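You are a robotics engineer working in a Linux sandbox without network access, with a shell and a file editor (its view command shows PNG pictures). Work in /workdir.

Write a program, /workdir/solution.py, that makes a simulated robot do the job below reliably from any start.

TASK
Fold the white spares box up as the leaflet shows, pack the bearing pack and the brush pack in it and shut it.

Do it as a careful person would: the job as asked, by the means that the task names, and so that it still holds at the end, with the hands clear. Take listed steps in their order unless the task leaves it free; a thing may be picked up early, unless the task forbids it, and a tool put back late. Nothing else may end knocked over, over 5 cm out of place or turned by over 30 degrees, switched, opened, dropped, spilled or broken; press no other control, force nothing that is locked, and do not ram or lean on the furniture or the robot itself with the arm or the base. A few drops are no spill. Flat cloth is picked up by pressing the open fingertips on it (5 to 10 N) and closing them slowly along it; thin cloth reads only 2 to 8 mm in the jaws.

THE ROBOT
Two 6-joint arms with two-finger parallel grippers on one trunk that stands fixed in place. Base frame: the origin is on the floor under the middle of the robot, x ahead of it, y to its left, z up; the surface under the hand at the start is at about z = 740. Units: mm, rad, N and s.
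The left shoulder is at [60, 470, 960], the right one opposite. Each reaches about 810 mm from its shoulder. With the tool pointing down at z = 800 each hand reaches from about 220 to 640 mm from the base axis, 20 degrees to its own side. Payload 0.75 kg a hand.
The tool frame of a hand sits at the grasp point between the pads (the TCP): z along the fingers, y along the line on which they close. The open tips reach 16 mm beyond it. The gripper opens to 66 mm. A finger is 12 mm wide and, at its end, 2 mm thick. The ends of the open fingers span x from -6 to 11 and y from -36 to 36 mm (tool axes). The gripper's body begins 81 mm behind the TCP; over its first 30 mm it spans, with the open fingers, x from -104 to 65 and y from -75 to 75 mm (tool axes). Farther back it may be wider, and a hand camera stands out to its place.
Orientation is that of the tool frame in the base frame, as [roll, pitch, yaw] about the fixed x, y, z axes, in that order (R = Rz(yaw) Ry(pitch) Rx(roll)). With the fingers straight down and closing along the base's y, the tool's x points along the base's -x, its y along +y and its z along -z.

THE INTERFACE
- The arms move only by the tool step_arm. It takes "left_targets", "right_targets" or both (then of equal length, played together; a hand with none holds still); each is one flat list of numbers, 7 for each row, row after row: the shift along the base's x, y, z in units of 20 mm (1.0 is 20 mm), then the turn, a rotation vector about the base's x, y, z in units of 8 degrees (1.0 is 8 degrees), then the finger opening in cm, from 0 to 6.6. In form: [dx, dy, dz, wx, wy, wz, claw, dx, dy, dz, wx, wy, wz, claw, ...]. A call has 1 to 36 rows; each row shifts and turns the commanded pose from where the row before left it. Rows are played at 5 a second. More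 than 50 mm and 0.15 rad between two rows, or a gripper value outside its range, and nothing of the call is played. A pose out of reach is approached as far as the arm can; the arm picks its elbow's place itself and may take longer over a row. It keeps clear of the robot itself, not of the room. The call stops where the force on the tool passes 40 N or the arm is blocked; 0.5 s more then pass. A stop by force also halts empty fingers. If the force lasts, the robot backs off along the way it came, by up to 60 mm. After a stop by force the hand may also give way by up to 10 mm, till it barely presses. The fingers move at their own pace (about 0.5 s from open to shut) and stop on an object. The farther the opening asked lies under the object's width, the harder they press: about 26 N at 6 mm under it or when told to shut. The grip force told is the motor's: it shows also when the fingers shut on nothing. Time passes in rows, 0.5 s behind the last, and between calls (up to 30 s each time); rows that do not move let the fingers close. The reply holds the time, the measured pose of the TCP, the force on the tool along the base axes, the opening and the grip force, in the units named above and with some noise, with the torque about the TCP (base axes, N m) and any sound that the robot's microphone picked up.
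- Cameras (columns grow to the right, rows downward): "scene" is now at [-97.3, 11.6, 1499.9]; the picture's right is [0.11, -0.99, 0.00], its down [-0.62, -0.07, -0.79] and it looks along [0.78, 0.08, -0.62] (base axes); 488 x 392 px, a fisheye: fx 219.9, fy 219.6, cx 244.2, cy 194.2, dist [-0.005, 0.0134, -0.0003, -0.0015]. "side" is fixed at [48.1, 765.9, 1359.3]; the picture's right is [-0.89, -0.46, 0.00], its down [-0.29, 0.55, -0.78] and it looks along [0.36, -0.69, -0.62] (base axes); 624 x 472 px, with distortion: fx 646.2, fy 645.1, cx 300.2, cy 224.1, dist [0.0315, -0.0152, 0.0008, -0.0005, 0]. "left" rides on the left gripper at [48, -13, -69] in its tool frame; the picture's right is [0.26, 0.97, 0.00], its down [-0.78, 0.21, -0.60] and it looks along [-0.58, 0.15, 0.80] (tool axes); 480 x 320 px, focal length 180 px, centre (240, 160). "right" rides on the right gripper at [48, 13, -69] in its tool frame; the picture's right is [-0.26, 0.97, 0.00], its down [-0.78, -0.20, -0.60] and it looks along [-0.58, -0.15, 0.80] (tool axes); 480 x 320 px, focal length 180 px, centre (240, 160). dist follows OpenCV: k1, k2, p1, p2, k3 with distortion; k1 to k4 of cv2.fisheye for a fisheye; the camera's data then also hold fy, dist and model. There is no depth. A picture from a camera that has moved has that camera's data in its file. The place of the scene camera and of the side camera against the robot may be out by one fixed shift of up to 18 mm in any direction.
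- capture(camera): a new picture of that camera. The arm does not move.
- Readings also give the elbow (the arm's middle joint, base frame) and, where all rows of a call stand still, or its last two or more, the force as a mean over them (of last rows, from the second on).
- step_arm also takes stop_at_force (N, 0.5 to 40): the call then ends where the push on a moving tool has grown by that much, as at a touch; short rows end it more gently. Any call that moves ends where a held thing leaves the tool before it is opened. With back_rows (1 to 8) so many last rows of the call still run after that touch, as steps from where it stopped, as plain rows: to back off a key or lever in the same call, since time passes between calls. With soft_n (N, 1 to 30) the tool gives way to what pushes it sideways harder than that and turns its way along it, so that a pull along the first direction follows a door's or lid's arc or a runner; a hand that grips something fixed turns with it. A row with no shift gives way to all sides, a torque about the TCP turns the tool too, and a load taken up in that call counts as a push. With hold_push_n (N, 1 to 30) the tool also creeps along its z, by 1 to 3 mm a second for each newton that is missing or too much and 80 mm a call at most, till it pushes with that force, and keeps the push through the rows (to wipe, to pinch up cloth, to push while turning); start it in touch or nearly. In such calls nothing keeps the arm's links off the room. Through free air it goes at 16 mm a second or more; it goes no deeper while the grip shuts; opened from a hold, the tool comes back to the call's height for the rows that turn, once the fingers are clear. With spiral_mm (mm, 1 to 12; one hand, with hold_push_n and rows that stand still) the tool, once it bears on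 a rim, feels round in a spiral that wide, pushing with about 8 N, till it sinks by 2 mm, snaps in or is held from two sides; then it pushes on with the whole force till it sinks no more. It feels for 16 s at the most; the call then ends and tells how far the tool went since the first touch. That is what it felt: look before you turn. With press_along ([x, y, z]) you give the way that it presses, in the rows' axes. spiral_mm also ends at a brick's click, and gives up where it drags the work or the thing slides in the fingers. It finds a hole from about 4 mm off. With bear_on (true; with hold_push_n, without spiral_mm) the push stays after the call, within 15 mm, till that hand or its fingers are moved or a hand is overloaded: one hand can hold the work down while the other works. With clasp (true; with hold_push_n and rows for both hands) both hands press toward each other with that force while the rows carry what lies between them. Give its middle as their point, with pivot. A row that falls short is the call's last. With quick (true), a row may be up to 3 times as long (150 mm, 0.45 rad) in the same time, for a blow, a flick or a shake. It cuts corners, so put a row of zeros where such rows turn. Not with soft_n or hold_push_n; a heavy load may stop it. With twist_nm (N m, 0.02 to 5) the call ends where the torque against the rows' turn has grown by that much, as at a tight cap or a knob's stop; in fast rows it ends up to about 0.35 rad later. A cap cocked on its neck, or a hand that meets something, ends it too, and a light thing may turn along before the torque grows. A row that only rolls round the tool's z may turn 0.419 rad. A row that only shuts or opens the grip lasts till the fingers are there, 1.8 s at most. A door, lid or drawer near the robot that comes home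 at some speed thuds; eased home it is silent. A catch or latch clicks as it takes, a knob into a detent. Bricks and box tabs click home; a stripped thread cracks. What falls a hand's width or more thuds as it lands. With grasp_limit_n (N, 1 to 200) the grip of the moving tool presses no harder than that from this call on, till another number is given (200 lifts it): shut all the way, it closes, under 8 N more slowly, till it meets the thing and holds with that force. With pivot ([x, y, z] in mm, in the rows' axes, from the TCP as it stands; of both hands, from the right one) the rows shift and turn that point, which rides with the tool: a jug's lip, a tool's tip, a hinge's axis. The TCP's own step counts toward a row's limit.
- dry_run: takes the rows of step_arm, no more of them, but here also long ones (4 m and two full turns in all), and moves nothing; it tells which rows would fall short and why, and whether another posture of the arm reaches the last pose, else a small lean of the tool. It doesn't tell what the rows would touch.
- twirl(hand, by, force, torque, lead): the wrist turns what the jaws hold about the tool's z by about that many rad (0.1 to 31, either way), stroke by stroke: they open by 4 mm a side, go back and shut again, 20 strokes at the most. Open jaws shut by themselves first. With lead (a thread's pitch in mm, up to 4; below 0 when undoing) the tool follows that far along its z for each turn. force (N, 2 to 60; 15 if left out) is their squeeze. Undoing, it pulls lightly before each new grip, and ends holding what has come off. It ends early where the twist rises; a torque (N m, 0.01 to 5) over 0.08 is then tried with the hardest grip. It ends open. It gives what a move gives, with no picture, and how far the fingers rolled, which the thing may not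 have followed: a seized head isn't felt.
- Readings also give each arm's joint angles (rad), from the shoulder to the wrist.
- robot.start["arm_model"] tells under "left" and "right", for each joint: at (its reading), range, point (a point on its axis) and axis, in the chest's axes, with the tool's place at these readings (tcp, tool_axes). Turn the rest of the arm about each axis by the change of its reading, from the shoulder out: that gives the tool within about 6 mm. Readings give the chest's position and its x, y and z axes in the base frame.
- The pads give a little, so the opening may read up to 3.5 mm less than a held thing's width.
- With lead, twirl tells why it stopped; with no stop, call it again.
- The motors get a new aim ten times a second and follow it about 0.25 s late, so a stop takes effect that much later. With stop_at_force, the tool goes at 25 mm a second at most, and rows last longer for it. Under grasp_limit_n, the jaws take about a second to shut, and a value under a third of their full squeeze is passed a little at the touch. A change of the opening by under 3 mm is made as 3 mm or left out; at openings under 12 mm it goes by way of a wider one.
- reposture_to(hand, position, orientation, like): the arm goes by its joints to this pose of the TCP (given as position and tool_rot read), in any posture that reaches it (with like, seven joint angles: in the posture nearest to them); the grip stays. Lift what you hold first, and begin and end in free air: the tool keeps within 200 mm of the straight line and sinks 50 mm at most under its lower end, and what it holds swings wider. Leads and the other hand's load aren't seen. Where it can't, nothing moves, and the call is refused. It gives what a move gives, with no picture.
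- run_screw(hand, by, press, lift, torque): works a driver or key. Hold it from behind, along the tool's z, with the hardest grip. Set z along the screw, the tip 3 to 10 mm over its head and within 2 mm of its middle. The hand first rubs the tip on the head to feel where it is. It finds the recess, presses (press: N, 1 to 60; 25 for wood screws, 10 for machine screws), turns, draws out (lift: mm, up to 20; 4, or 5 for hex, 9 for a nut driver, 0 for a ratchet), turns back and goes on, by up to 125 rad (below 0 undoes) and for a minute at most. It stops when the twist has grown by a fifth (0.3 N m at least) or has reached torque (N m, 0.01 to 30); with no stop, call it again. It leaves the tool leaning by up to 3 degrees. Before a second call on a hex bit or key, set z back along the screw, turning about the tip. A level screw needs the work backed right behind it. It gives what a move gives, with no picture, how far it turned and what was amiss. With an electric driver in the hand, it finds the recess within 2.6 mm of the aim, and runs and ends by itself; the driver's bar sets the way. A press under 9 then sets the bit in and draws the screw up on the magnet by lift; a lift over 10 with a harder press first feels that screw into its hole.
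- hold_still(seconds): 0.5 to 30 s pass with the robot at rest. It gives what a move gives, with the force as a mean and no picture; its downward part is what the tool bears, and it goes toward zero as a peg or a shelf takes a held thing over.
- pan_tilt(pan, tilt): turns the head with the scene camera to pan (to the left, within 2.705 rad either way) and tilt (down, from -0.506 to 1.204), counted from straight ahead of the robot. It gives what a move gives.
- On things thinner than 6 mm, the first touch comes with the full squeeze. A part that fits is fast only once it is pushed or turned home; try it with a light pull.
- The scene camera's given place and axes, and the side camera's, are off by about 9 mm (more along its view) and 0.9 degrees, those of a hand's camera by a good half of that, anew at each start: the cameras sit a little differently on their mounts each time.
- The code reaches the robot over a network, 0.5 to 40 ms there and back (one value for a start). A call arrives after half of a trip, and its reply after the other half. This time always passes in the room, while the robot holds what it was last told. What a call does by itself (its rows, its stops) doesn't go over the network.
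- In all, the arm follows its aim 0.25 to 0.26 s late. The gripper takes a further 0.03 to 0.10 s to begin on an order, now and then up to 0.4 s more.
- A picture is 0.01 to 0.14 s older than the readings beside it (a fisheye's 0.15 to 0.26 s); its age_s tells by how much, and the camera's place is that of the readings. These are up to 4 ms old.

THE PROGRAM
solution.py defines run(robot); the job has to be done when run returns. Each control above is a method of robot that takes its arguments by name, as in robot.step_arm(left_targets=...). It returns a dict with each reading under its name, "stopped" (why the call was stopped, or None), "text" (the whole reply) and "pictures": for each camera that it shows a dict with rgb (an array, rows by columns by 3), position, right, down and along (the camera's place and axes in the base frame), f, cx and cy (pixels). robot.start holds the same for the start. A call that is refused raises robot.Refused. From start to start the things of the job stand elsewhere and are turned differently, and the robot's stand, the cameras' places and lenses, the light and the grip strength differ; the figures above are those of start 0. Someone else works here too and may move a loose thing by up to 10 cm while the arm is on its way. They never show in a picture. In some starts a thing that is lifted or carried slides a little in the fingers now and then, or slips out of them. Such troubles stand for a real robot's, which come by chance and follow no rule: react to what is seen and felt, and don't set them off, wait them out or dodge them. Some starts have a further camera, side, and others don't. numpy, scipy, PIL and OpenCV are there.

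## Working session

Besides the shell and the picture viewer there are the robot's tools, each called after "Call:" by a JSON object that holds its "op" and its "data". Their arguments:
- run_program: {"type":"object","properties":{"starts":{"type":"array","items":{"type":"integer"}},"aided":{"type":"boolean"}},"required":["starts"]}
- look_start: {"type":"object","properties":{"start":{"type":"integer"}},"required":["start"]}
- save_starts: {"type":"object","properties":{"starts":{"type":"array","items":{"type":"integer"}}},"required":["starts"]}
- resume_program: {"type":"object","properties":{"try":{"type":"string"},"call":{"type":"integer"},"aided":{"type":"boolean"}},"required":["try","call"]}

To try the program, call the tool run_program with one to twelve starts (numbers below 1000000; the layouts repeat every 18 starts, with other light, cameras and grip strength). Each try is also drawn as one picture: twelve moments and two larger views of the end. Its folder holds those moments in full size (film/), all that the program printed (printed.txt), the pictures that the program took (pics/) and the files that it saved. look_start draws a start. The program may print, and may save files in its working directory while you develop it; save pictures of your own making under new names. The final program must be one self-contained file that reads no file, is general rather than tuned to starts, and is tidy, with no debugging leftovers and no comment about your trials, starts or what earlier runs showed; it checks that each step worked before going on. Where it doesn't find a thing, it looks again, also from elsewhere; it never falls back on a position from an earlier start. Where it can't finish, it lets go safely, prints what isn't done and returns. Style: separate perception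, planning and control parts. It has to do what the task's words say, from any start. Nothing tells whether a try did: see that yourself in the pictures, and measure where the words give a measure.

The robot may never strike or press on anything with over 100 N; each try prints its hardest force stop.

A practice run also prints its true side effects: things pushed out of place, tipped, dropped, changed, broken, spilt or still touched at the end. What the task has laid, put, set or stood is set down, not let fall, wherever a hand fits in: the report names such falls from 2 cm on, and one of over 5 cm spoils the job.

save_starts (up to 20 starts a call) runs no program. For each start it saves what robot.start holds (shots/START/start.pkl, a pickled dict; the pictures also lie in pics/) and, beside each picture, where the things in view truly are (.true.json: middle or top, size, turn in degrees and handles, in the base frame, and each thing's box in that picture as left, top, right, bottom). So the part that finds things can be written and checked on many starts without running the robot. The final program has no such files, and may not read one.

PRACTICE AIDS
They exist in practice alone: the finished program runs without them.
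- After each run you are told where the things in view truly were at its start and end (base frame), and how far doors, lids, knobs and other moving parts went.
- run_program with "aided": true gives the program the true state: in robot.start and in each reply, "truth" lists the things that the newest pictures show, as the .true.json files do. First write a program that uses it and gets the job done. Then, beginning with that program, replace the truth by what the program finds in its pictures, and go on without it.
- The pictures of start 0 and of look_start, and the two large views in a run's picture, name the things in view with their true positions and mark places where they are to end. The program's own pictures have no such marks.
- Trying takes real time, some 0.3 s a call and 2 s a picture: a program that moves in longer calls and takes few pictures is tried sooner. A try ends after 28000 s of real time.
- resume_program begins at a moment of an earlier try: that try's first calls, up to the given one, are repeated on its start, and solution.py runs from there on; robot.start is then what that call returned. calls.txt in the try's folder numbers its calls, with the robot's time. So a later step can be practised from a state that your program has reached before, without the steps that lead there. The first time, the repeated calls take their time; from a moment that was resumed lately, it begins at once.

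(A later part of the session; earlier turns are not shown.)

Call:
{"op": "run_program", "data": {"starts": [110,114,120,121,122,123,124,125], "aided": true}}

```text
start 110: the program ran to its end; ended at 1386 s after 682 calls; force stops 0; side effects: none; picture: runs/054_start110/film.png
truly, at the start (base frame, mm): white spares box middle [396.0, 147.0, 741.0], turned 33.0 degrees; bearing pack middle [292.0, -163.0, 748.0], turned -12.0 degrees; white spares box inside top [395.0, 148.0, 743.0], turned 33.0 degrees; brush pack middle [473.0, -205.0, 748.0], turned 43.0 degrees; white spares box left side middle [304.0, 88.0, 741.0], turned to -0.0 degrees (shut 90.0, open 0.0); white spares box left front ear middle [363.0, -3.0, 741.0], turned to -0.0 degrees (shut 90.0, open 0.0); white spares box left back ear middle [246.0, 178.0, 741.0], turned to 0.0 degrees (shut 90.0, open 0.0); white spares box front wall middle [455.0, 55.0, 741.0], turned to -0.0 degrees (shut 90.0, open 0.0); white spares box back wall middle [336.0, 239.0, 741.0], turned to -0.0 degrees (shut 90.0, open 0.0); white spares box wall top middle [472.0, 30.0, 741.0], turned to -0.0 degrees (shut 90.0, open 0.0); white spares box inner wall middle [489.0, 4.0, 741.0], turned to -0.0 degrees (shut 90.0, open 0.0); white spares box right side middle [487.0, 207.0, 741.0], turned to -0.0 degrees (shut 90.0, open 0.0); white spares box right front ear middle [546.0, 116.0, 741.0], turned to -0.0 degrees (shut 90.0, open 0.0); white spares box right back ear middle [428.0, 297.0, 741.0], turned to 0.0 degrees (shut 90.0, open 0.0); white spares box left lid wing middle [195.0, 275.0, 741.0], turned to 0.0 degrees (shut 90.0, open 0.0); white spares box lid middle [279.0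, 326.0, 741.0], turned to -0.0 degrees (shut 90.0, open 0.0)
truly, at the end (base frame, mm): white spares box middle [387.0, -32.0, 741.0], turned 1.0 degrees; bearing pack middle [386.0, -51.0, 751.0], turned 2.0 degrees; white spares box inside top [387.0, -30.0, 743.0], turned 1.0 degrees; brush pack middle [380.0, 6.0, 751.0], turned 1.0 degrees; white spares box wall top middle [389.0, -110.0, 796.0], turned to 92.5 degrees (shut 90.0, open 0.0); white spares box left front ear middle [336.0, -111.0, 769.0], turned to 89.6 degrees (shut 90.0, open 0.0); white spares box front wall middle [389.0, -113.0, 769.0], turned to 89.5 degrees (shut 90.0, open 0.0); white spares box inner wall middle [389.0, -106.0, 769.0], turned to 86.8 degrees (shut 90.0, open 0.0); white spares box lid flap middle [389.0, -102.0, 772.0], turned to 87.1 degrees (shut 90.0, open 0.0); white spares box right front ear middle [441.0, -109.0, 769.0], turned to 89.6 degrees (shut 90.0, open 0.0); white spares box left back ear middle [333.0, 46.0, 769.0], turned to 89.5 degrees (shut 90.0, open 0.0); white spares box back wall middle [385.0, 51.0, 769.0], turned to 87.8 degrees (shut 90.0, open 0.0); white spares box left side middle [305.0, -33.0, 769.0], turned to 89.6 degrees (shut 90.0, open 0.0); white spares box left lid wing middle [311.0, -29.0, 775.0], turned to 92.7 degrees (shut 90.0, open 0.0); white spares box lid middle [387.0, -24.0, 796.0], turned to 92.7 degrees (shut 90.0, open 0.0); white spares box right back ear middle [438.0, 48.0, 769.0], turned to 89.5 degrees (shut 90.0, open 0.0)
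truly, parts that move: white spares box left side turns from 90 (shut) to 0 (open) degrees: -0 at the start, -0 to 142.9 on the way, 89.6 at the end; white spares box left front ear turns from 90 (shut) to 0 (open) degrees: -0 at the start, -18.3 to 149.3 on the way, 89.6 at the end; white spares box left back ear turns from 90 (shut) to 0 (open) degrees: 0 at the start, -18.3 to 149 on the way, 89.5 at the end; white spares box front wall turns from 90 (shut) to 0 (open) degrees: -0 at the start, -0.2 to 90.5 on the way, 89.5 at the end; white spares box back wall turns from 90 (shut) to 0 (open) degrees: -0 at the start, -2.6 to 90.5 on the way, 87.8 at the end; white spares box wall top turns from 90 (shut) to 0 (open) degrees: -0 at the start, -0.1 to 94.6 on the way, 92.5 at the end; white spares box inner wall turns from 90 (shut) to 0 (open) degrees: -0 at the start, -0 to 133.2 on the way, 86.8 at the end; white spares box right side turns from 90 (shut) to 0 (open) degrees: -0 at the start, -0 to 144.9 on the way, 89.6 at the end
The box is folded, packed and shut.

start 114: the program ran to its end; ended at 1249 s after 617 calls; force stops 0; side effects: none; picture: runs/054_start114/film.png
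truly, at the start (base frame, mm): white spares box middle [321.0, 182.0, 741.0], turned 12.0 degrees; bearing pack middle [273.0, -161.0, 748.0], turned 5.0 degrees; white spares box inside top [321.0, 183.0, 743.0], turned 12.0 degrees; brush pack middle [328.0, -88.0, 748.0], turned 12.0 degrees; white spares box front wall middle [344.0, 75.0, 741.0], turned to -0.0 degrees (shut 90.0, open 0.0); white spares box wall top middle [351.0, 45.0, 741.0], turned to -0.0 degrees (shut 90.0, open 0.0); white spares box left side middle [214.0, 158.0, 741.0], turned to -0.0 degrees (shut 90.0, open 0.0); white spares box left front ear middle [237.0, 53.0, 741.0], turned to -0.0 degrees (shut 90.0, open 0.0); white spares box right side middle [428.0, 205.0, 741.0], turned to -0.0 degrees (shut 90.0, open 0.0); white spares box inner wall middle [357.0, 15.0, 741.0], turned to -0.0 degrees (shut 90.0, open 0.0); white spares box right front ear middle [450.0, 99.0, 741.0], turned to -0.0 degrees (shut 90.0, open 0.0); white spares box back wall middle [298.0, 288.0, 741.0], turned to -0.0 degrees (shut 90.0, open 0.0); white spares box left back ear middle [192.0, 264.0, 741.0], turned to 0.0 degrees (shut 90.0, open 0.0); white spares box right back ear middle [405.0, 310.0, 741.0], turned to 0.0 degrees (shut 90.0, open 0.0); white spares box lid middle [276.0, 390.0, 741.0], turned to -0.0 degrees (shut 90.0, open 0.0); white spares box left lid wing middle [179.0, 372.0, 741.0], turned to 0.0 degrees (shut 90.0, open 0.0)
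truly, at the end (base frame, mm): white spares box middle [382.0, -14.0, 741.0], turned 1.0 degrees; bearing pack middle [381.0, -36.0, 751.0], turned 3.0 degrees; white spares box inside top [382.0, -13.0, 743.0], turned 1.0 degrees; brush pack middle [380.0, 23.0, 751.0], turned 0.0 degrees; white spares box wall top middle [383.0, -93.0, 797.0], turned to 89.9 degrees (shut 90.0, open 0.0); white spares box left front ear middle [330.0, -93.0, 769.0], turned to 89.6 degrees (shut 90.0, open 0.0); white spares box front wall middle [383.0, -96.0, 769.0], turned to 89.5 degrees (shut 90.0, open 0.0); white spares box inner wall middle [382.0, -89.0, 769.0], turned to 89.4 degrees (shut 90.0, open 0.0); white spares box lid flap middle [382.0, -84.0, 768.0], turned to 85.8 degrees (shut 90.0, open 0.0); white spares box left back ear middle [329.0, 63.0, 769.0], turned to 89.9 degrees (shut 90.0, open 0.0); white spares box back wall middle [381.0, 68.0, 769.0], turned to 87.9 degrees (shut 90.0, open 0.0); white spares box right front ear middle [435.0, -92.0, 769.0], turned to 89.6 degrees (shut 90.0, open 0.0); white spares box right back ear middle [433.0, 64.0, 769.0], turned to 90.1 degrees (shut 90.0, open 0.0); leaflet middle [687.0, 264.0, 873.0], turned -73.0 degrees
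truly, parts that move: white spares box front wall turns from 90 (shut) to 0 (open) degrees: -0 at the start, -0.1 to 90.5 on the way, 89.5 at the end; white spares box wall top turns from 90 (shut) to 0 (open) degrees: -0 at the start, -0.1 to 91.6 on the way, 89.9 at the end; white spares box left side turns from 90 (shut) to 0 (open) degrees: -0 at the start, -0 to 141.5 on the way, 89.7 at the end; white spares box left front ear turns from 90 (shut) to 0 (open) degrees: -0 at the start, -14 to 149.9 on the way, 89.6 at the end; white spares box right side turns from 90 (shut) to 0 (open) degrees: -0 at the start, -0 to 140.7 on the way, 89.7 at the end; white spares box inner wall turns from 90 (shut) to 0 (open) degrees: -0 at the start, -0 to 125.1 on the way, 89.4 at the end; white spares box right front ear turns from 90 (shut) to 0 (open) degrees: -0 at the start, -12.4 to 148.7 on the way, 89.6 at the end; white spares box back wall turns from 90 (shut) to 0 (open) degrees: -0 at the start, -1.6 to 90.5 on the way, 87.9 at the end
The box is folded, packed and shut.

start 120: the program ran to its end; ended at 1305 s after 639 calls; force stops 0; side effects: none; picture: runs/054_start120/film.png
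truly, at the start (base frame, mm): white spares box middle [424.0, 135.0, 741.0], turned 27.0 degrees; bearing pack middle [322.0, -236.0, 748.0], turned -19.0 degrees; white spares box inside top [423.0, 137.0, 743.0], turned 27.0 degrees; brush pack middle [319.0, -84.0, 748.0], turned -12.0 degrees; white spares box left front ear middle [375.0, -10.0, 741.0], turned to -0.0 degrees (shut 90.0, open 0.0); white spares box left side middle [327.0, 86.0, 741.0], turned to -0.0 degrees (shut 90.0, open 0.0); white spares box left back ear middle [279.0, 182.0, 741.0], turned to 0.0 degrees (shut 90.0, open 0.0); white spares box back wall middle [375.0, 233.0, 741.0], turned to -0.0 degrees (shut 90.0, open 0.0); white spares box inner wall middle [501.0, -17.0, 741.0], turned to -0.0 degrees (shut 90.0, open 0.0); white spares box wall top middle [487.0, 10.0, 741.0], turned to -0.0 degrees (shut 90.0, open 0.0); white spares box front wall middle [473.0, 37.0, 741.0], turned to -0.0 degrees (shut 90.0, open 0.0); white spares box left lid wing middle [239.0, 285.0, 741.0], turned to 0.0 degrees (shut 90.0, open 0.0); white spares box lid middle [329.0, 326.0, 741.0], turned to 0.0 degrees (shut 90.0, open 0.0); white spares box right side middle [522.0, 184.0, 741.0], turned to -0.0 degrees (shut 90.0, open 0.0); white spares box right back ear middle [473.0, 280.0, 741.0], turned to 0.0 degrees (shut 90.0, open 0.0); white spares box right lid wing middle [415.0, 373.0, 741.0], turned to 0.0 degrees (shut 90.0, open 0.0)
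truly, at the end (base frame, mm): white spares box middle [388.0, -36.0, 741.0], turned -1.0 degrees; white spares box inside top [388.0, -34.0, 743.0], turned -1.0 degrees; brush pack middle [390.0, 1.0, 751.0], turned -2.0 degrees; white spares box wall top middle [386.0, -114.0, 796.0], turned to 91.6 degrees (shut 90.0, open 0.0); white spares box left front ear middle [334.0, -113.0, 769.0], turned to 89.6 degrees (shut 90.0, open 0.0); white spares box front wall middle [386.0, -118.0, 769.0], turned to 89.5 degrees (shut 90.0, open 0.0); white spares box inner wall middle [386.0, -110.0, 769.0], turned to 87.7 degrees (shut 90.0, open 0.0); white spares box lid flap middle [386.0, -106.0, 772.0], turned to 87.0 degrees (shut 90.0, open 0.0); white spares box right front ear middle [438.0, -115.0, 769.0], turned to 89.6 degrees (shut 90.0, open 0.0); white spares box left back ear middle [337.0, 44.0, 769.0], turned to 89.5 degrees (shut 90.0, open 0.0); white spares box back wall middle [390.0, 47.0, 769.0], turned to 87.8 degrees (shut 90.0, open 0.0); white spares box lid middle [388.0, -29.0, 796.0], turned to 92.8 degrees (shut 90.0, open 0.0); white spares box left side middle [306.0, -34.0, 769.0], turned to 89.6 degrees (shut 90.0, open 0.0); white spares box left lid wing middle [312.0, -30.0, 774.0], turned to 92.1 degrees (shut 90.0, open 0.0); white spares box right back ear middle [442.0, 42.0, 769.0], turned to 89.5 degrees (shut 90.0, open 0.0)
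truly, parts that move: white spares box left front ear turns from 90 (shut) to 0 (open) degrees: -0 at the start, -13.3 to 149.5 on the way, 89.6 at the end; white spares box left side turns from 90 (shut) to 0 (open) degrees: -0 at the start, -0 to 141.1 on the way, 89.6 at the end; white spares box left back ear turns from 90 (shut) to 0 (open) degrees: 0 at the start, -13.3 to 148.9 on the way, 89.5 at the end; white spares box back wall turns from 90 (shut) to 0 (open) degrees: -0 at the start, -2 to 90.5 on the way, 87.8 at the end; white spares box inner wall turns from 90 (shut) to 0 (open) degrees: -0 at the start, -0 to 133.2 on the way, 87.7 at the end; white spares box wall top turns from 90 (shut) to 0 (open) degrees: -0 at the start, -0.1 to 93.4 on the way, 91.6 at the end; white spares box front wall turns from 90 (shut) to 0 (open) degrees: -0 at the start, -0.2 to 90.5 on the way, 89.5 at the end; white spares box left lid wing turns from 90 (shut) to 0 (open) degrees: 0 at the start, 0 to 155.8 on the way, 92.1 at the end
The box is folded, packed and shut.

start 121: the program ran to its end; ended at 1160 s after 497 calls; force stops 1, the hardest at 40 N; side effects: none; picture: runs/054_start121/film.png
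truly, at the start (base frame, mm): white spares box middle [391.0, 78.0, 741.0], turned -28.0 degrees; bearing pack middle [336.0, -176.0, 748.0], turned 31.0 degrees; white spares box inside top [392.0, 79.0, 743.0], turned -28.0 degrees; brush pack middle [547.0, -171.0, 748.0], turned 20.0 degrees; white spares box left side middle [295.0, 130.0, 741.0], turned to -0.0 degrees (shut 90.0, open 0.0); white spares box inner wall middle [310.0, -72.0, 742.0], turned to 0.0 degrees (shut 90.0, open 0.0); white spares box left back ear middle [346.0, 224.0, 741.0], turned to 0.0 degrees (shut 90.0, open 0.0); white spares box back wall middle [443.0, 174.0, 741.0], turned to 0.0 degrees (shut 90.0, open 0.0); white spares box left front ear middle [244.0, 35.0, 742.0], turned to -0.0 degrees (shut 90.0, open 0.0); white spares box front wall middle [339.0, -18.0, 742.0], turned to 0.0 degrees (shut 90.0, open 0.0); white spares box wall top middle [325.0, -46.0, 742.0], turned to 0.0 degrees (shut 90.0, open 0.0); white spares box right front ear middle [436.0, -69.0, 742.0], turned to 0.0 degrees (shut 90.0, open 0.0); white spares box right side middle [487.0, 26.0, 741.0], turned to 0.0 degrees (shut 90.0, open 0.0); white spares box right back ear middle [538.0, 121.0, 741.0], turned to 0.0 degrees (shut 90.0, open 0.0); white spares box left lid wing middle [408.0, 315.0, 741.0], turned to 0.0 degrees (shut 90.0, open 0.0); white spares box lid middle [492.0, 266.0, 741.0], turned to 0.0 degrees (shut 90.0, open 0.0)
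truly, at the end (base frame, mm): white spares box middle [318.0, -303.0, 755.0], turned -18.0 degrees; bearing pack middle [319.0, -375.0, 748.0], turned -1.0 degrees; white spares box inside top [319.0, -301.0, 756.0], turned -18.0 degrees; brush pack middle [457.0, -376.0, 748.0], turned -1.0 degrees; white spares box inner wall middle [291.0, -384.0, 820.0], turned to 72.4 degrees (shut 90.0, open 0.0); white spares box wall top middle [283.0, -409.0, 810.0], turned to 37.7 degrees (shut 90.0, open 0.0); white spares box right front ear middle [347.0, -393.0, 792.0], turned to 87.9 degrees (shut 90.0, open 0.0); white spares box front wall middle [288.0, -395.0, 784.0], turned to 51.7 degrees (shut 90.0, open 0.0); white spares box left front ear middle [242.0, -359.0, 789.0], turned to 88.3 degrees (shut 90.0, open 0.0); white spares box right side middle [399.0, -326.0, 784.0], turned to 83.8 degrees (shut 90.0, open 0.0); white spares box left side middle [238.0, -275.0, 780.0], turned to 84.8 degrees (shut 90.0, open 0.0); white spares box right back ear middle [395.0, -243.0, 780.0], turned to 90.2 degrees (shut 90.0, open 0.0); white spares box left back ear middle [290.0, -209.0, 777.0], turned to 89.1 degrees (shut 90.0, open 0.0); white spares box back wall middle [351.0, -199.0, 747.0], turned to 1.6 degrees (shut 90.0, open 0.0); white spares box lid middle [383.0, -100.0, 744.0], turned to 2.0 degrees (shut 90.0, open 0.0); white spares box right lid wing middle [478.0, -127.0, 747.0], turned to 0.2 degrees (shut 90.0, open 0.0)
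truly, parts that move: white spares box left side turns from 90 (shut) to 0 (open) degrees: -0 at the start, -0 to 142.5 on the way, 84.8 at the end; white spares box inner wall turns from 90 (shut) to 0 (open) degrees: 0 at the start, -0.1 to 124.2 on the way, 72.4 at the end; white spares box left back ear turns from 90 (shut) to 0 (open) degrees: 0 at the start, -17.3 to 151.6 on the way, 89.1 at the end; white spares box back wall turns from 90 (shut) to 0 (open) degrees: 0 at the start, -1.7 to 1.9 on the way, 1.6 at the end; white spares box left front ear turns from 90 (shut) to 0 (open) degrees: -0 at the start, -17.3 to 150.1 on the way, 88.3 at the end; white spares box front wall turns from 90 (shut) to 0 (open) degrees: 0 at the start, -0.2 to 90.5 on the way, 51.7 at the end; white spares box wall top turns from 90 (shut) to 0 (open) degrees: 0 at the start, 0 to 69.8 on the way, 37.7 at the end; white spares box right front ear turns from 90 (shut) to 0 (open) degrees: 0 at the start, -12.5 to 148.9 on the way, 87.9 at the end
Not done: folding the box, packing the bearing pack, packing the brush pack, shutting the box, drawing the hands back (the front wall doesn't lock: the bearing pack isn't to be seen).

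start 122: the program ran to its end; ended at 1332 s after 654 calls; force stops 0; side effects: none; picture: runs/054_start122/film.png
truly, at the start (base frame, mm): white spares box middle [452.0, 123.0, 741.0], turned -4.0 degrees; bearing pack middle [291.0, -177.0, 748.0], turned -34.0 degrees; white spares box inside top [452.0, 124.0, 743.0], turned -4.0 degrees; brush pack middle [464.0, -177.0, 748.0], turned -28.0 degrees; white spares box left side middle [343.0, 130.0, 741.0], turned to -0.0 degrees (shut 90.0, open 0.0); white spares box left front ear middle [337.0, 22.0, 741.0], turned to -0.0 degrees (shut 90.0, open 0.0); white spares box left back ear middle [350.0, 237.0, 741.0], turned to 0.0 degrees (shut 90.0, open 0.0); white spares box front wall middle [445.0, 14.0, 741.0], turned to -0.0 degrees (shut 90.0, open 0.0); white spares box wall top middle [443.0, -17.0, 741.0], turned to -0.0 degrees (shut 90.0, open 0.0); white spares box inner wall middle [441.0, -48.0, 741.0], turned to -0.0 degrees (shut 90.0, open 0.0); white spares box back wall middle [459.0, 232.0, 741.0], turned to -0.0 degrees (shut 90.0, open 0.0); white spares box left lid wing middle [368.0, 345.0, 741.0], turned to 0.0 degrees (shut 90.0, open 0.0); white spares box right side middle [561.0, 116.0, 741.0], turned to -0.0 degrees (shut 90.0, open 0.0); white spares box right front ear middle [554.0, 8.0, 741.0], turned to -0.0 degrees (shut 90.0, open 0.0); white spares box lid middle [466.0, 335.0, 741.0], turned to 0.0 degrees (shut 90.0, open 0.0)
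truly, at the end (base frame, mm): white spares box middle [381.0, -16.0, 741.0], turned 0.0 degrees; bearing pack middle [382.0, -38.0, 751.0], turned 2.0 degrees; white spares box inside top [381.0, -14.0, 743.0], turned 0.0 degrees; brush pack middle [378.0, 22.0, 751.0], turned 0.0 degrees; white spares box wall top middle [380.0, -94.0, 797.0], turned to 85.3 degrees (shut 90.0, open 0.0); white spares box left front ear middle [328.0, -94.0, 769.0], turned to 89.6 degrees (shut 90.0, open 0.0); white spares box front wall middle [380.0, -97.0, 769.0], turned to 89.5 degrees (shut 90.0, open 0.0); white spares box inner wall middle [380.0, -90.0, 770.0], turned to 93.9 degrees (shut 90.0, open 0.0); white spares box lid flap middle [380.0, -86.0, 769.0], turned to 85.9 degrees (shut 90.0, open 0.0); white spares box right front ear middle [433.0, -94.0, 769.0], turned to 89.6 degrees (shut 90.0, open 0.0); white spares box left back ear middle [329.0, 63.0, 769.0], turned to 89.5 degrees (shut 90.0, open 0.0); white spares box back wall middle [381.0, 67.0, 769.0], turned to 87.8 degrees (shut 90.0, open 0.0); white spares box right back ear middle [434.0, 63.0, 769.0], turned to 89.6 degrees (shut 90.0, open 0.0)
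truly, parts that move: white spares box left side turns from 90 (shut) to 0 (open) degrees: -0 at the start, -0 to 141.7 on the way, 90.1 at the end; white spares box left front ear turns from 90 (shut) to 0 (open) degrees: -0 at the start, -14 to 149.5 on the way, 89.6 at the end; white spares box left back ear turns from 90 (shut) to 0 (open) degrees: 0 at the start, -14 to 154.1 on the way, 89.5 at the end; white spares box front wall turns from 90 (shut) to 0 (open) degrees: -0 at the start, -0.4 to 90.5 on the way, 89.5 at the end; white spares box wall top turns from 90 (shut) to 0 (open) degrees: -0 at the start, -0 to 87 on the way, 85.3 at the end; white spares box inner wall turns from 90 (shut) to 0 (open) degrees: -0 at the start, -0 to 124.7 on the way, 93.9 at the end; white spares box back wall turns from 90 (shut) to 0 (open) degrees: -0 at the start, -1.6 to 90.5 on the way, 87.8 at the end; white spares box left lid wing turns from 90 (shut) to 0 (open) degrees: 0 at the start, 0 to 156.7 on the way, 92.7 at the end
The box is folded, packed and shut.

start 123: the program ran to its end; ended at 1278 s after 642 calls; force stops 0; side effects: none; picture: runs/054_start123/film.png
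truly, at the start (base frame, mm): white spares box middle [443.0, 40.0, 741.0], turned -16.0 degrees; bearing pack middle [360.0, -247.0, 748.0], turned -7.0 degrees; white spares box inside top [443.0, 42.0, 743.0], turned -16.0 degrees; brush pack middle [476.0, -201.0, 748.0], turned 30.0 degrees; white spares box left side middle [338.0, 71.0, 741.0], turned to -0.0 degrees (shut 90.0, open 0.0); white spares box left front ear middle [308.0, -33.0, 741.0], turned to -0.0 degrees (shut 90.0, open 0.0); white spares box left back ear middle [368.0, 174.0, 741.0], turned to 0.0 degrees (shut 90.0, open 0.0); white spares box front wall middle [412.0, -65.0, 741.0], turned to -0.0 degrees (shut 90.0, open 0.0); white spares box back wall middle [473.0, 145.0, 741.0], turned to -0.0 degrees (shut 90.0, open 0.0); white spares box inner wall middle [395.0, -124.0, 741.0], turned to -0.0 degrees (shut 90.0, open 0.0); white spares box wall top middle [404.0, -94.0, 741.0], turned to -0.0 degrees (shut 90.0, open 0.0); white spares box right side middle [548.0, 10.0, 741.0], turned to -0.0 degrees (shut 90.0, open 0.0); white spares box right front ear middle [518.0, -93.0, 741.0], turned to -0.0 degrees (shut 90.0, open 0.0); white spares box left lid wing middle [409.0, 276.0, 741.0], turned to 0.0 degrees (shut 90.0, open 0.0); white spares box right back ear middle [577.0, 113.0, 741.0], turned to 0.0 degrees (shut 90.0, open 0.0); white spares box lid middle [502.0, 245.0, 741.0], turned to 0.0 degrees (shut 90.0, open 0.0)
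truly, at the end (base frame, mm): white spares box middle [388.0, -27.0, 741.0], turned 0.0 degrees; bearing pack middle [387.0, -50.0, 751.0], turned 2.0 degrees; white spares box inside top [388.0, -25.0, 743.0], turned 0.0 degrees; brush pack middle [383.0, 10.0, 751.0], turned 1.0 degrees; white spares box wall top middle [388.0, -105.0, 796.0], turned to 90.6 degrees (shut 90.0, open 0.0); white spares box left front ear middle [336.0, -106.0, 769.0], turned to 89.6 degrees (shut 90.0, open 0.0); white spares box front wall middle [388.0, -109.0, 769.0], turned to 89.5 degrees (shut 90.0, open 0.0); white spares box inner wall middle [388.0, -102.0, 769.0], turned to 88.6 degrees (shut 90.0, open 0.0); white spares box lid flap middle [388.0, -97.0, 767.0], turned to 85.2 degrees (shut 90.0, open 0.0); white spares box right front ear middle [440.0, -105.0, 769.0], turned to 89.6 degrees (shut 90.0, open 0.0); white spares box left back ear middle [335.0, 51.0, 769.0], turned to 89.5 degrees (shut 90.0, open 0.0); white spares box back wall middle [387.0, 56.0, 769.0], turned to 87.8 degrees (shut 90.0, open 0.0); white spares box left side middle [306.0, -27.0, 769.0], turned to 89.7 degrees (shut 90.0, open 0.0); white spares box right back ear middle [439.0, 52.0, 769.0], turned to 89.5 degrees (shut 90.0, open 0.0); white spares box left lid wing middle [311.0, -23.0, 772.0], turned to 91.7 degrees (shut 90.0, open 0.0); white spares box lid middle [387.0, -20.0, 793.0], turned to 94.6 degrees (shut 90.0, open 0.0)
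truly, parts that move: white spares box left side turns from 90 (shut) to 0 (open) degrees: -0 at the start, -0 to 143.5 on the way, 89.7 at the end; white spares box left front ear turns from 90 (shut) to 0 (open) degrees: -0 at the start, -20.1 to 149.3 on the way, 89.6 at the end; white spares box left back ear turns from 90 (shut) to 0 (open) degrees: 0 at the start, -20.1 to 153.3 on the way, 89.5 at the end; white spares box front wall turns from 90 (shut) to 0 (open) degrees: -0 at the start, -0.2 to 90.5 on the way, 89.5 at the end; white spares box back wall turns from 90 (shut) to 0 (open) degrees: -0 at the start, -1.9 to 90.5 on the way, 87.8 at the end; white spares box inner wall turns from 90 (shut) to 0 (open) degrees: -0 at the start, -0.1 to 127.9 on the way, 88.6 at the end; white spares box wall top turns from 90 (shut) to 0 (open) degrees: -0 at the start, -0.2 to 92.5 on the way, 90.6 at the end; white spares box right side turns from 90 (shut) to 0 (open) degrees: -0 at the start, -0 to 141.5 on the way, 89.7 at the end
The box is folded, packed and shut.

start 124: the program ran to its end; ended at 1269 s after 624 calls; force stops 0; side effects: none; picture: runs/054_start124/film.png
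truly, at the start (base frame, mm): white spares box middle [426.0, 77.0, 741.0], turned 8.0 degrees; bearing pack middle [291.0, -228.0, 748.0], turned -30.0 degrees; white spares box inside top [426.0, 79.0, 743.0], turned 8.0 degrees; brush pack middle [411.0, -244.0, 748.0], turned -20.0 degrees; white spares box left side middle [318.0, 61.0, 741.0], turned to -0.0 degrees (shut 90.0, open 0.0); white spares box left back ear middle [302.0, 168.0, 741.0], turned to 0.0 degrees (shut 90.0, open 0.0); white spares box back wall middle [410.0, 185.0, 741.0], turned to -0.0 degrees (shut 90.0, open 0.0); white spares box left front ear middle [334.0, -45.0, 741.0], turned to -0.0 degrees (shut 90.0, open 0.0); white spares box front wall middle [442.0, -31.0, 741.0], turned to -0.0 degrees (shut 90.0, open 0.0); white spares box inner wall middle [451.0, -92.0, 741.0], turned to -0.0 degrees (shut 90.0, open 0.0); white spares box wall top middle [446.0, -62.0, 741.0], turned to -0.0 degrees (shut 90.0, open 0.0); white spares box right side middle [534.0, 93.0, 741.0], turned to -0.0 degrees (shut 90.0, open 0.0); white spares box left lid wing middle [297.0, 277.0, 741.0], turned to 0.0 degrees (shut 90.0, open 0.0); white spares box lid middle [395.0, 288.0, 741.0], turned to 0.0 degrees (shut 90.0, open 0.0); white spares box right back ear middle [518.0, 199.0, 741.0], turned to 0.0 degrees (shut 90.0, open 0.0); white spares box right front ear middle [549.0, -13.0, 741.0], turned to -0.0 degrees (shut 90.0, open 0.0)
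truly, at the end (base frame, mm): white spares box middle [386.0, -32.0, 741.0], turned 0.0 degrees; bearing pack middle [389.0, -51.0, 751.0], turned 1.0 degrees; white spares box inside top [386.0, -30.0, 743.0], turned 0.0 degrees; white spares box wall top middle [386.0, -110.0, 796.0], turned to 92.4 degrees (shut 90.0, open 0.0); white spares box left front ear middle [334.0, -110.0, 769.0], turned to 89.6 degrees (shut 90.0, open 0.0); white spares box front wall middle [386.0, -113.0, 769.0], turned to 89.5 degrees (shut 90.0, open 0.0); white spares box inner wall middle [386.0, -106.0, 769.0], turned to 86.9 degrees (shut 90.0, open 0.0); white spares box lid flap middle [386.0, -102.0, 769.0], turned to 86.0 degrees (shut 90.0, open 0.0); white spares box right front ear middle [439.0, -110.0, 769.0], turned to 89.6 degrees (shut 90.0, open 0.0); white spares box left back ear middle [333.0, 46.0, 769.0], turned to 89.7 degrees (shut 90.0, open 0.0); white spares box back wall middle [385.0, 51.0, 769.0], turned to 87.8 degrees (shut 90.0, open 0.0); white spares box right back ear middle [438.0, 47.0, 769.0], turned to 89.6 degrees (shut 90.0, open 0.0); white spares box left side middle [305.0, -32.0, 769.0], turned to 90.5 degrees (shut 90.0, open 0.0); white spares box left lid wing middle [310.0, -28.0, 773.0], turned to 94.5 degrees (shut 90.0, open 0.0); white spares box lid middle [386.0, -25.0, 794.0], turned to 93.8 degrees (shut 90.0, open 0.0)
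truly, parts that move: white spares box left side turns from 90 (shut) to 0 (open) degrees: -0 at the start, -0 to 143.1 on the way, 90.5 at the end; white spares box left back ear turns from 90 (shut) to 0 (open) degrees: 0 at the start, -18.9 to 151.2 on the way, 89.7 at the end; white spares box back wall turns from 90 (shut) to 0 (open) degrees: -0 at the start, -1.7 to 90.5 on the way, 87.8 at the end; white spares box left front ear turns from 90 (shut) to 0 (open) degrees: -0 at the start, -19 to 149.7 on the way, 89.6 at the end; white spares box front wall turns from 90 (shut) to 0 (open) degrees: -0 at the start, -0.2 to 90.5 on the way, 89.5 at the end; white spares box inner wall turns from 90 (shut) to 0 (open) degrees: -0 at the start, -0 to 129.9 on the way, 86.9 at the end; white spares box wall top turns from 90 (shut) to 0 (open) degrees: -0 at the start, -0 to 94.5 on the way, 92.4 at the end; white spares box right side turns from 90 (shut) to 0 (open) degrees: -0 at the start, -0 to 143.1 on the way, 89.7 at the end
The box is folded, packed and shut.

start 125: the program ran to its end; ended at 1242 s after 610 calls; force stops 0; side effects: none; picture: runs/054_start125/film.png
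truly, at the start (base frame, mm): white spares box middle [420.0, 94.0, 741.0], turned -4.0 degrees; bearing pack middle [381.0, -154.0, 748.0], turned -23.0 degrees; white spares box inside top [420.0, 96.0, 743.0], turned -4.0 degrees; brush pack middle [567.0, -208.0, 748.0], turned -25.0 degrees; white spares box inner wall middle [409.0, -76.0, 741.0], turned to -0.0 degrees (shut 90.0, open 0.0); white spares box wall top middle [411.0, -46.0, 741.0], turned to -0.0 degrees (shut 90.0, open 0.0); white spares box back wall middle [427.0, 203.0, 741.0], turned to -0.0 degrees (shut 90.0, open 0.0); white spares box left back ear middle [318.0, 208.0, 741.0], turned to 0.0 degrees (shut 90.0, open 0.0); white spares box left side middle [311.0, 101.0, 741.0], turned to -0.0 degrees (shut 90.0, open 0.0); white spares box front wall middle [413.0, -15.0, 741.0], turned to -0.0 degrees (shut 90.0, open 0.0); white spares box left front ear middle [305.0, -6.0, 741.0], turned to -0.0 degrees (shut 90.0, open 0.0); white spares box lid middle [433.0, 307.0, 741.0], turned to 0.0 degrees (shut 90.0, open 0.0); white spares box left lid wing middle [335.0, 316.0, 741.0], turned to 0.0 degrees (shut 90.0, open 0.0); white spares box right back ear middle [535.0, 195.0, 741.0], turned to 0.0 degrees (shut 90.0, open 0.0); white spares box right front ear middle [522.0, -20.0, 741.0], turned to -0.0 degrees (shut 90.0, open 0.0); white spares box right side middle [529.0, 88.0, 741.0], turned to -0.0 degrees (shut 90.0, open 0.0)
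truly, at the end (base frame, mm): white spares box middle [385.0, -24.0, 741.0], turned 1.0 degrees; bearing pack middle [385.0, -45.0, 751.0], turned 3.0 degrees; white spares box inside top [385.0, -22.0, 743.0], turned 1.0 degrees; brush pack middle [379.0, 13.0, 751.0], turned 1.0 degrees; white spares box wall top middle [386.0, -102.0, 796.0], turned to 91.6 degrees (shut 90.0, open 0.0); white spares box left front ear middle [334.0, -103.0, 769.0], turned to 89.6 degrees (shut 90.0, open 0.0); white spares box front wall middle [386.0, -105.0, 769.0], turned to 89.5 degrees (shut 90.0, open 0.0); white spares box inner wall middle [386.0, -98.0, 769.0], turned to 87.7 degrees (shut 90.0, open 0.0); white spares box lid flap middle [386.0, -94.0, 770.0], turned to 86.2 degrees (shut 90.0, open 0.0); white spares box right front ear middle [438.0, -101.0, 769.0], turned to 89.6 degrees (shut 90.0, open 0.0); white spares box left back ear middle [331.0, 54.0, 769.0], turned to 89.5 degrees (shut 90.0, open 0.0); white spares box back wall middle [383.0, 59.0, 769.0], turned to 87.8 degrees (shut 90.0, open 0.0); white spares box right back ear middle [436.0, 56.0, 769.0], turned to 89.5 degrees (shut 90.0, open 0.0); white spares box left side middle [303.0, -25.0, 769.0], turned to 89.9 degrees (shut 90.0, open 0.0); white spares box left lid wing middle [309.0, -21.0, 773.0], turned to 94.3 degrees (shut 90.0, open 0.0); white spares box lid middle [385.0, -16.0, 795.0], turned to 93.6 degrees (shut 90.0, open 0.0)
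truly, parts that move: white spares box inner wall turns from 90 (shut) to 0 (open) degrees: -0 at the start, -0 to 124.6 on the way, 87.7 at the end; white spares box wall top turns from 90 (shut) to 0 (open) degrees: -0 at the start, -0 to 93.5 on the way, 91.6 at the end; white spares box back wall turns from 90 (shut) to 0 (open) degrees: -0 at the start, -1.8 to 90.5 on the way, 87.8 at the end; white spares box left back ear turns from 90 (shut) to 0 (open) degrees: 0 at the start, -22 to 149.9 on the way, 89.5 at the end; white spares box left side turns from 90 (shut) to 0 (open) degrees: -0 at the start, -0 to 144.4 on the way, 89.9 at the end; white spares box front wall turns from 90 (shut) to 0 (open) degrees: -0 at the start, -0.2 to 90.5 on the way, 89.5 at the end; white spares box left front ear turns from 90 (shut) to 0 (open) degrees: -0 at the start, -22.1 to 149.6 on the way, 89.6 at the end; white spares box lid turns from 90 (shut) to 0 (open) degrees: 0 at the start, -0.6 to 94.4 on the way, 93.6 at the end
The box is folded, packed and shut.
```

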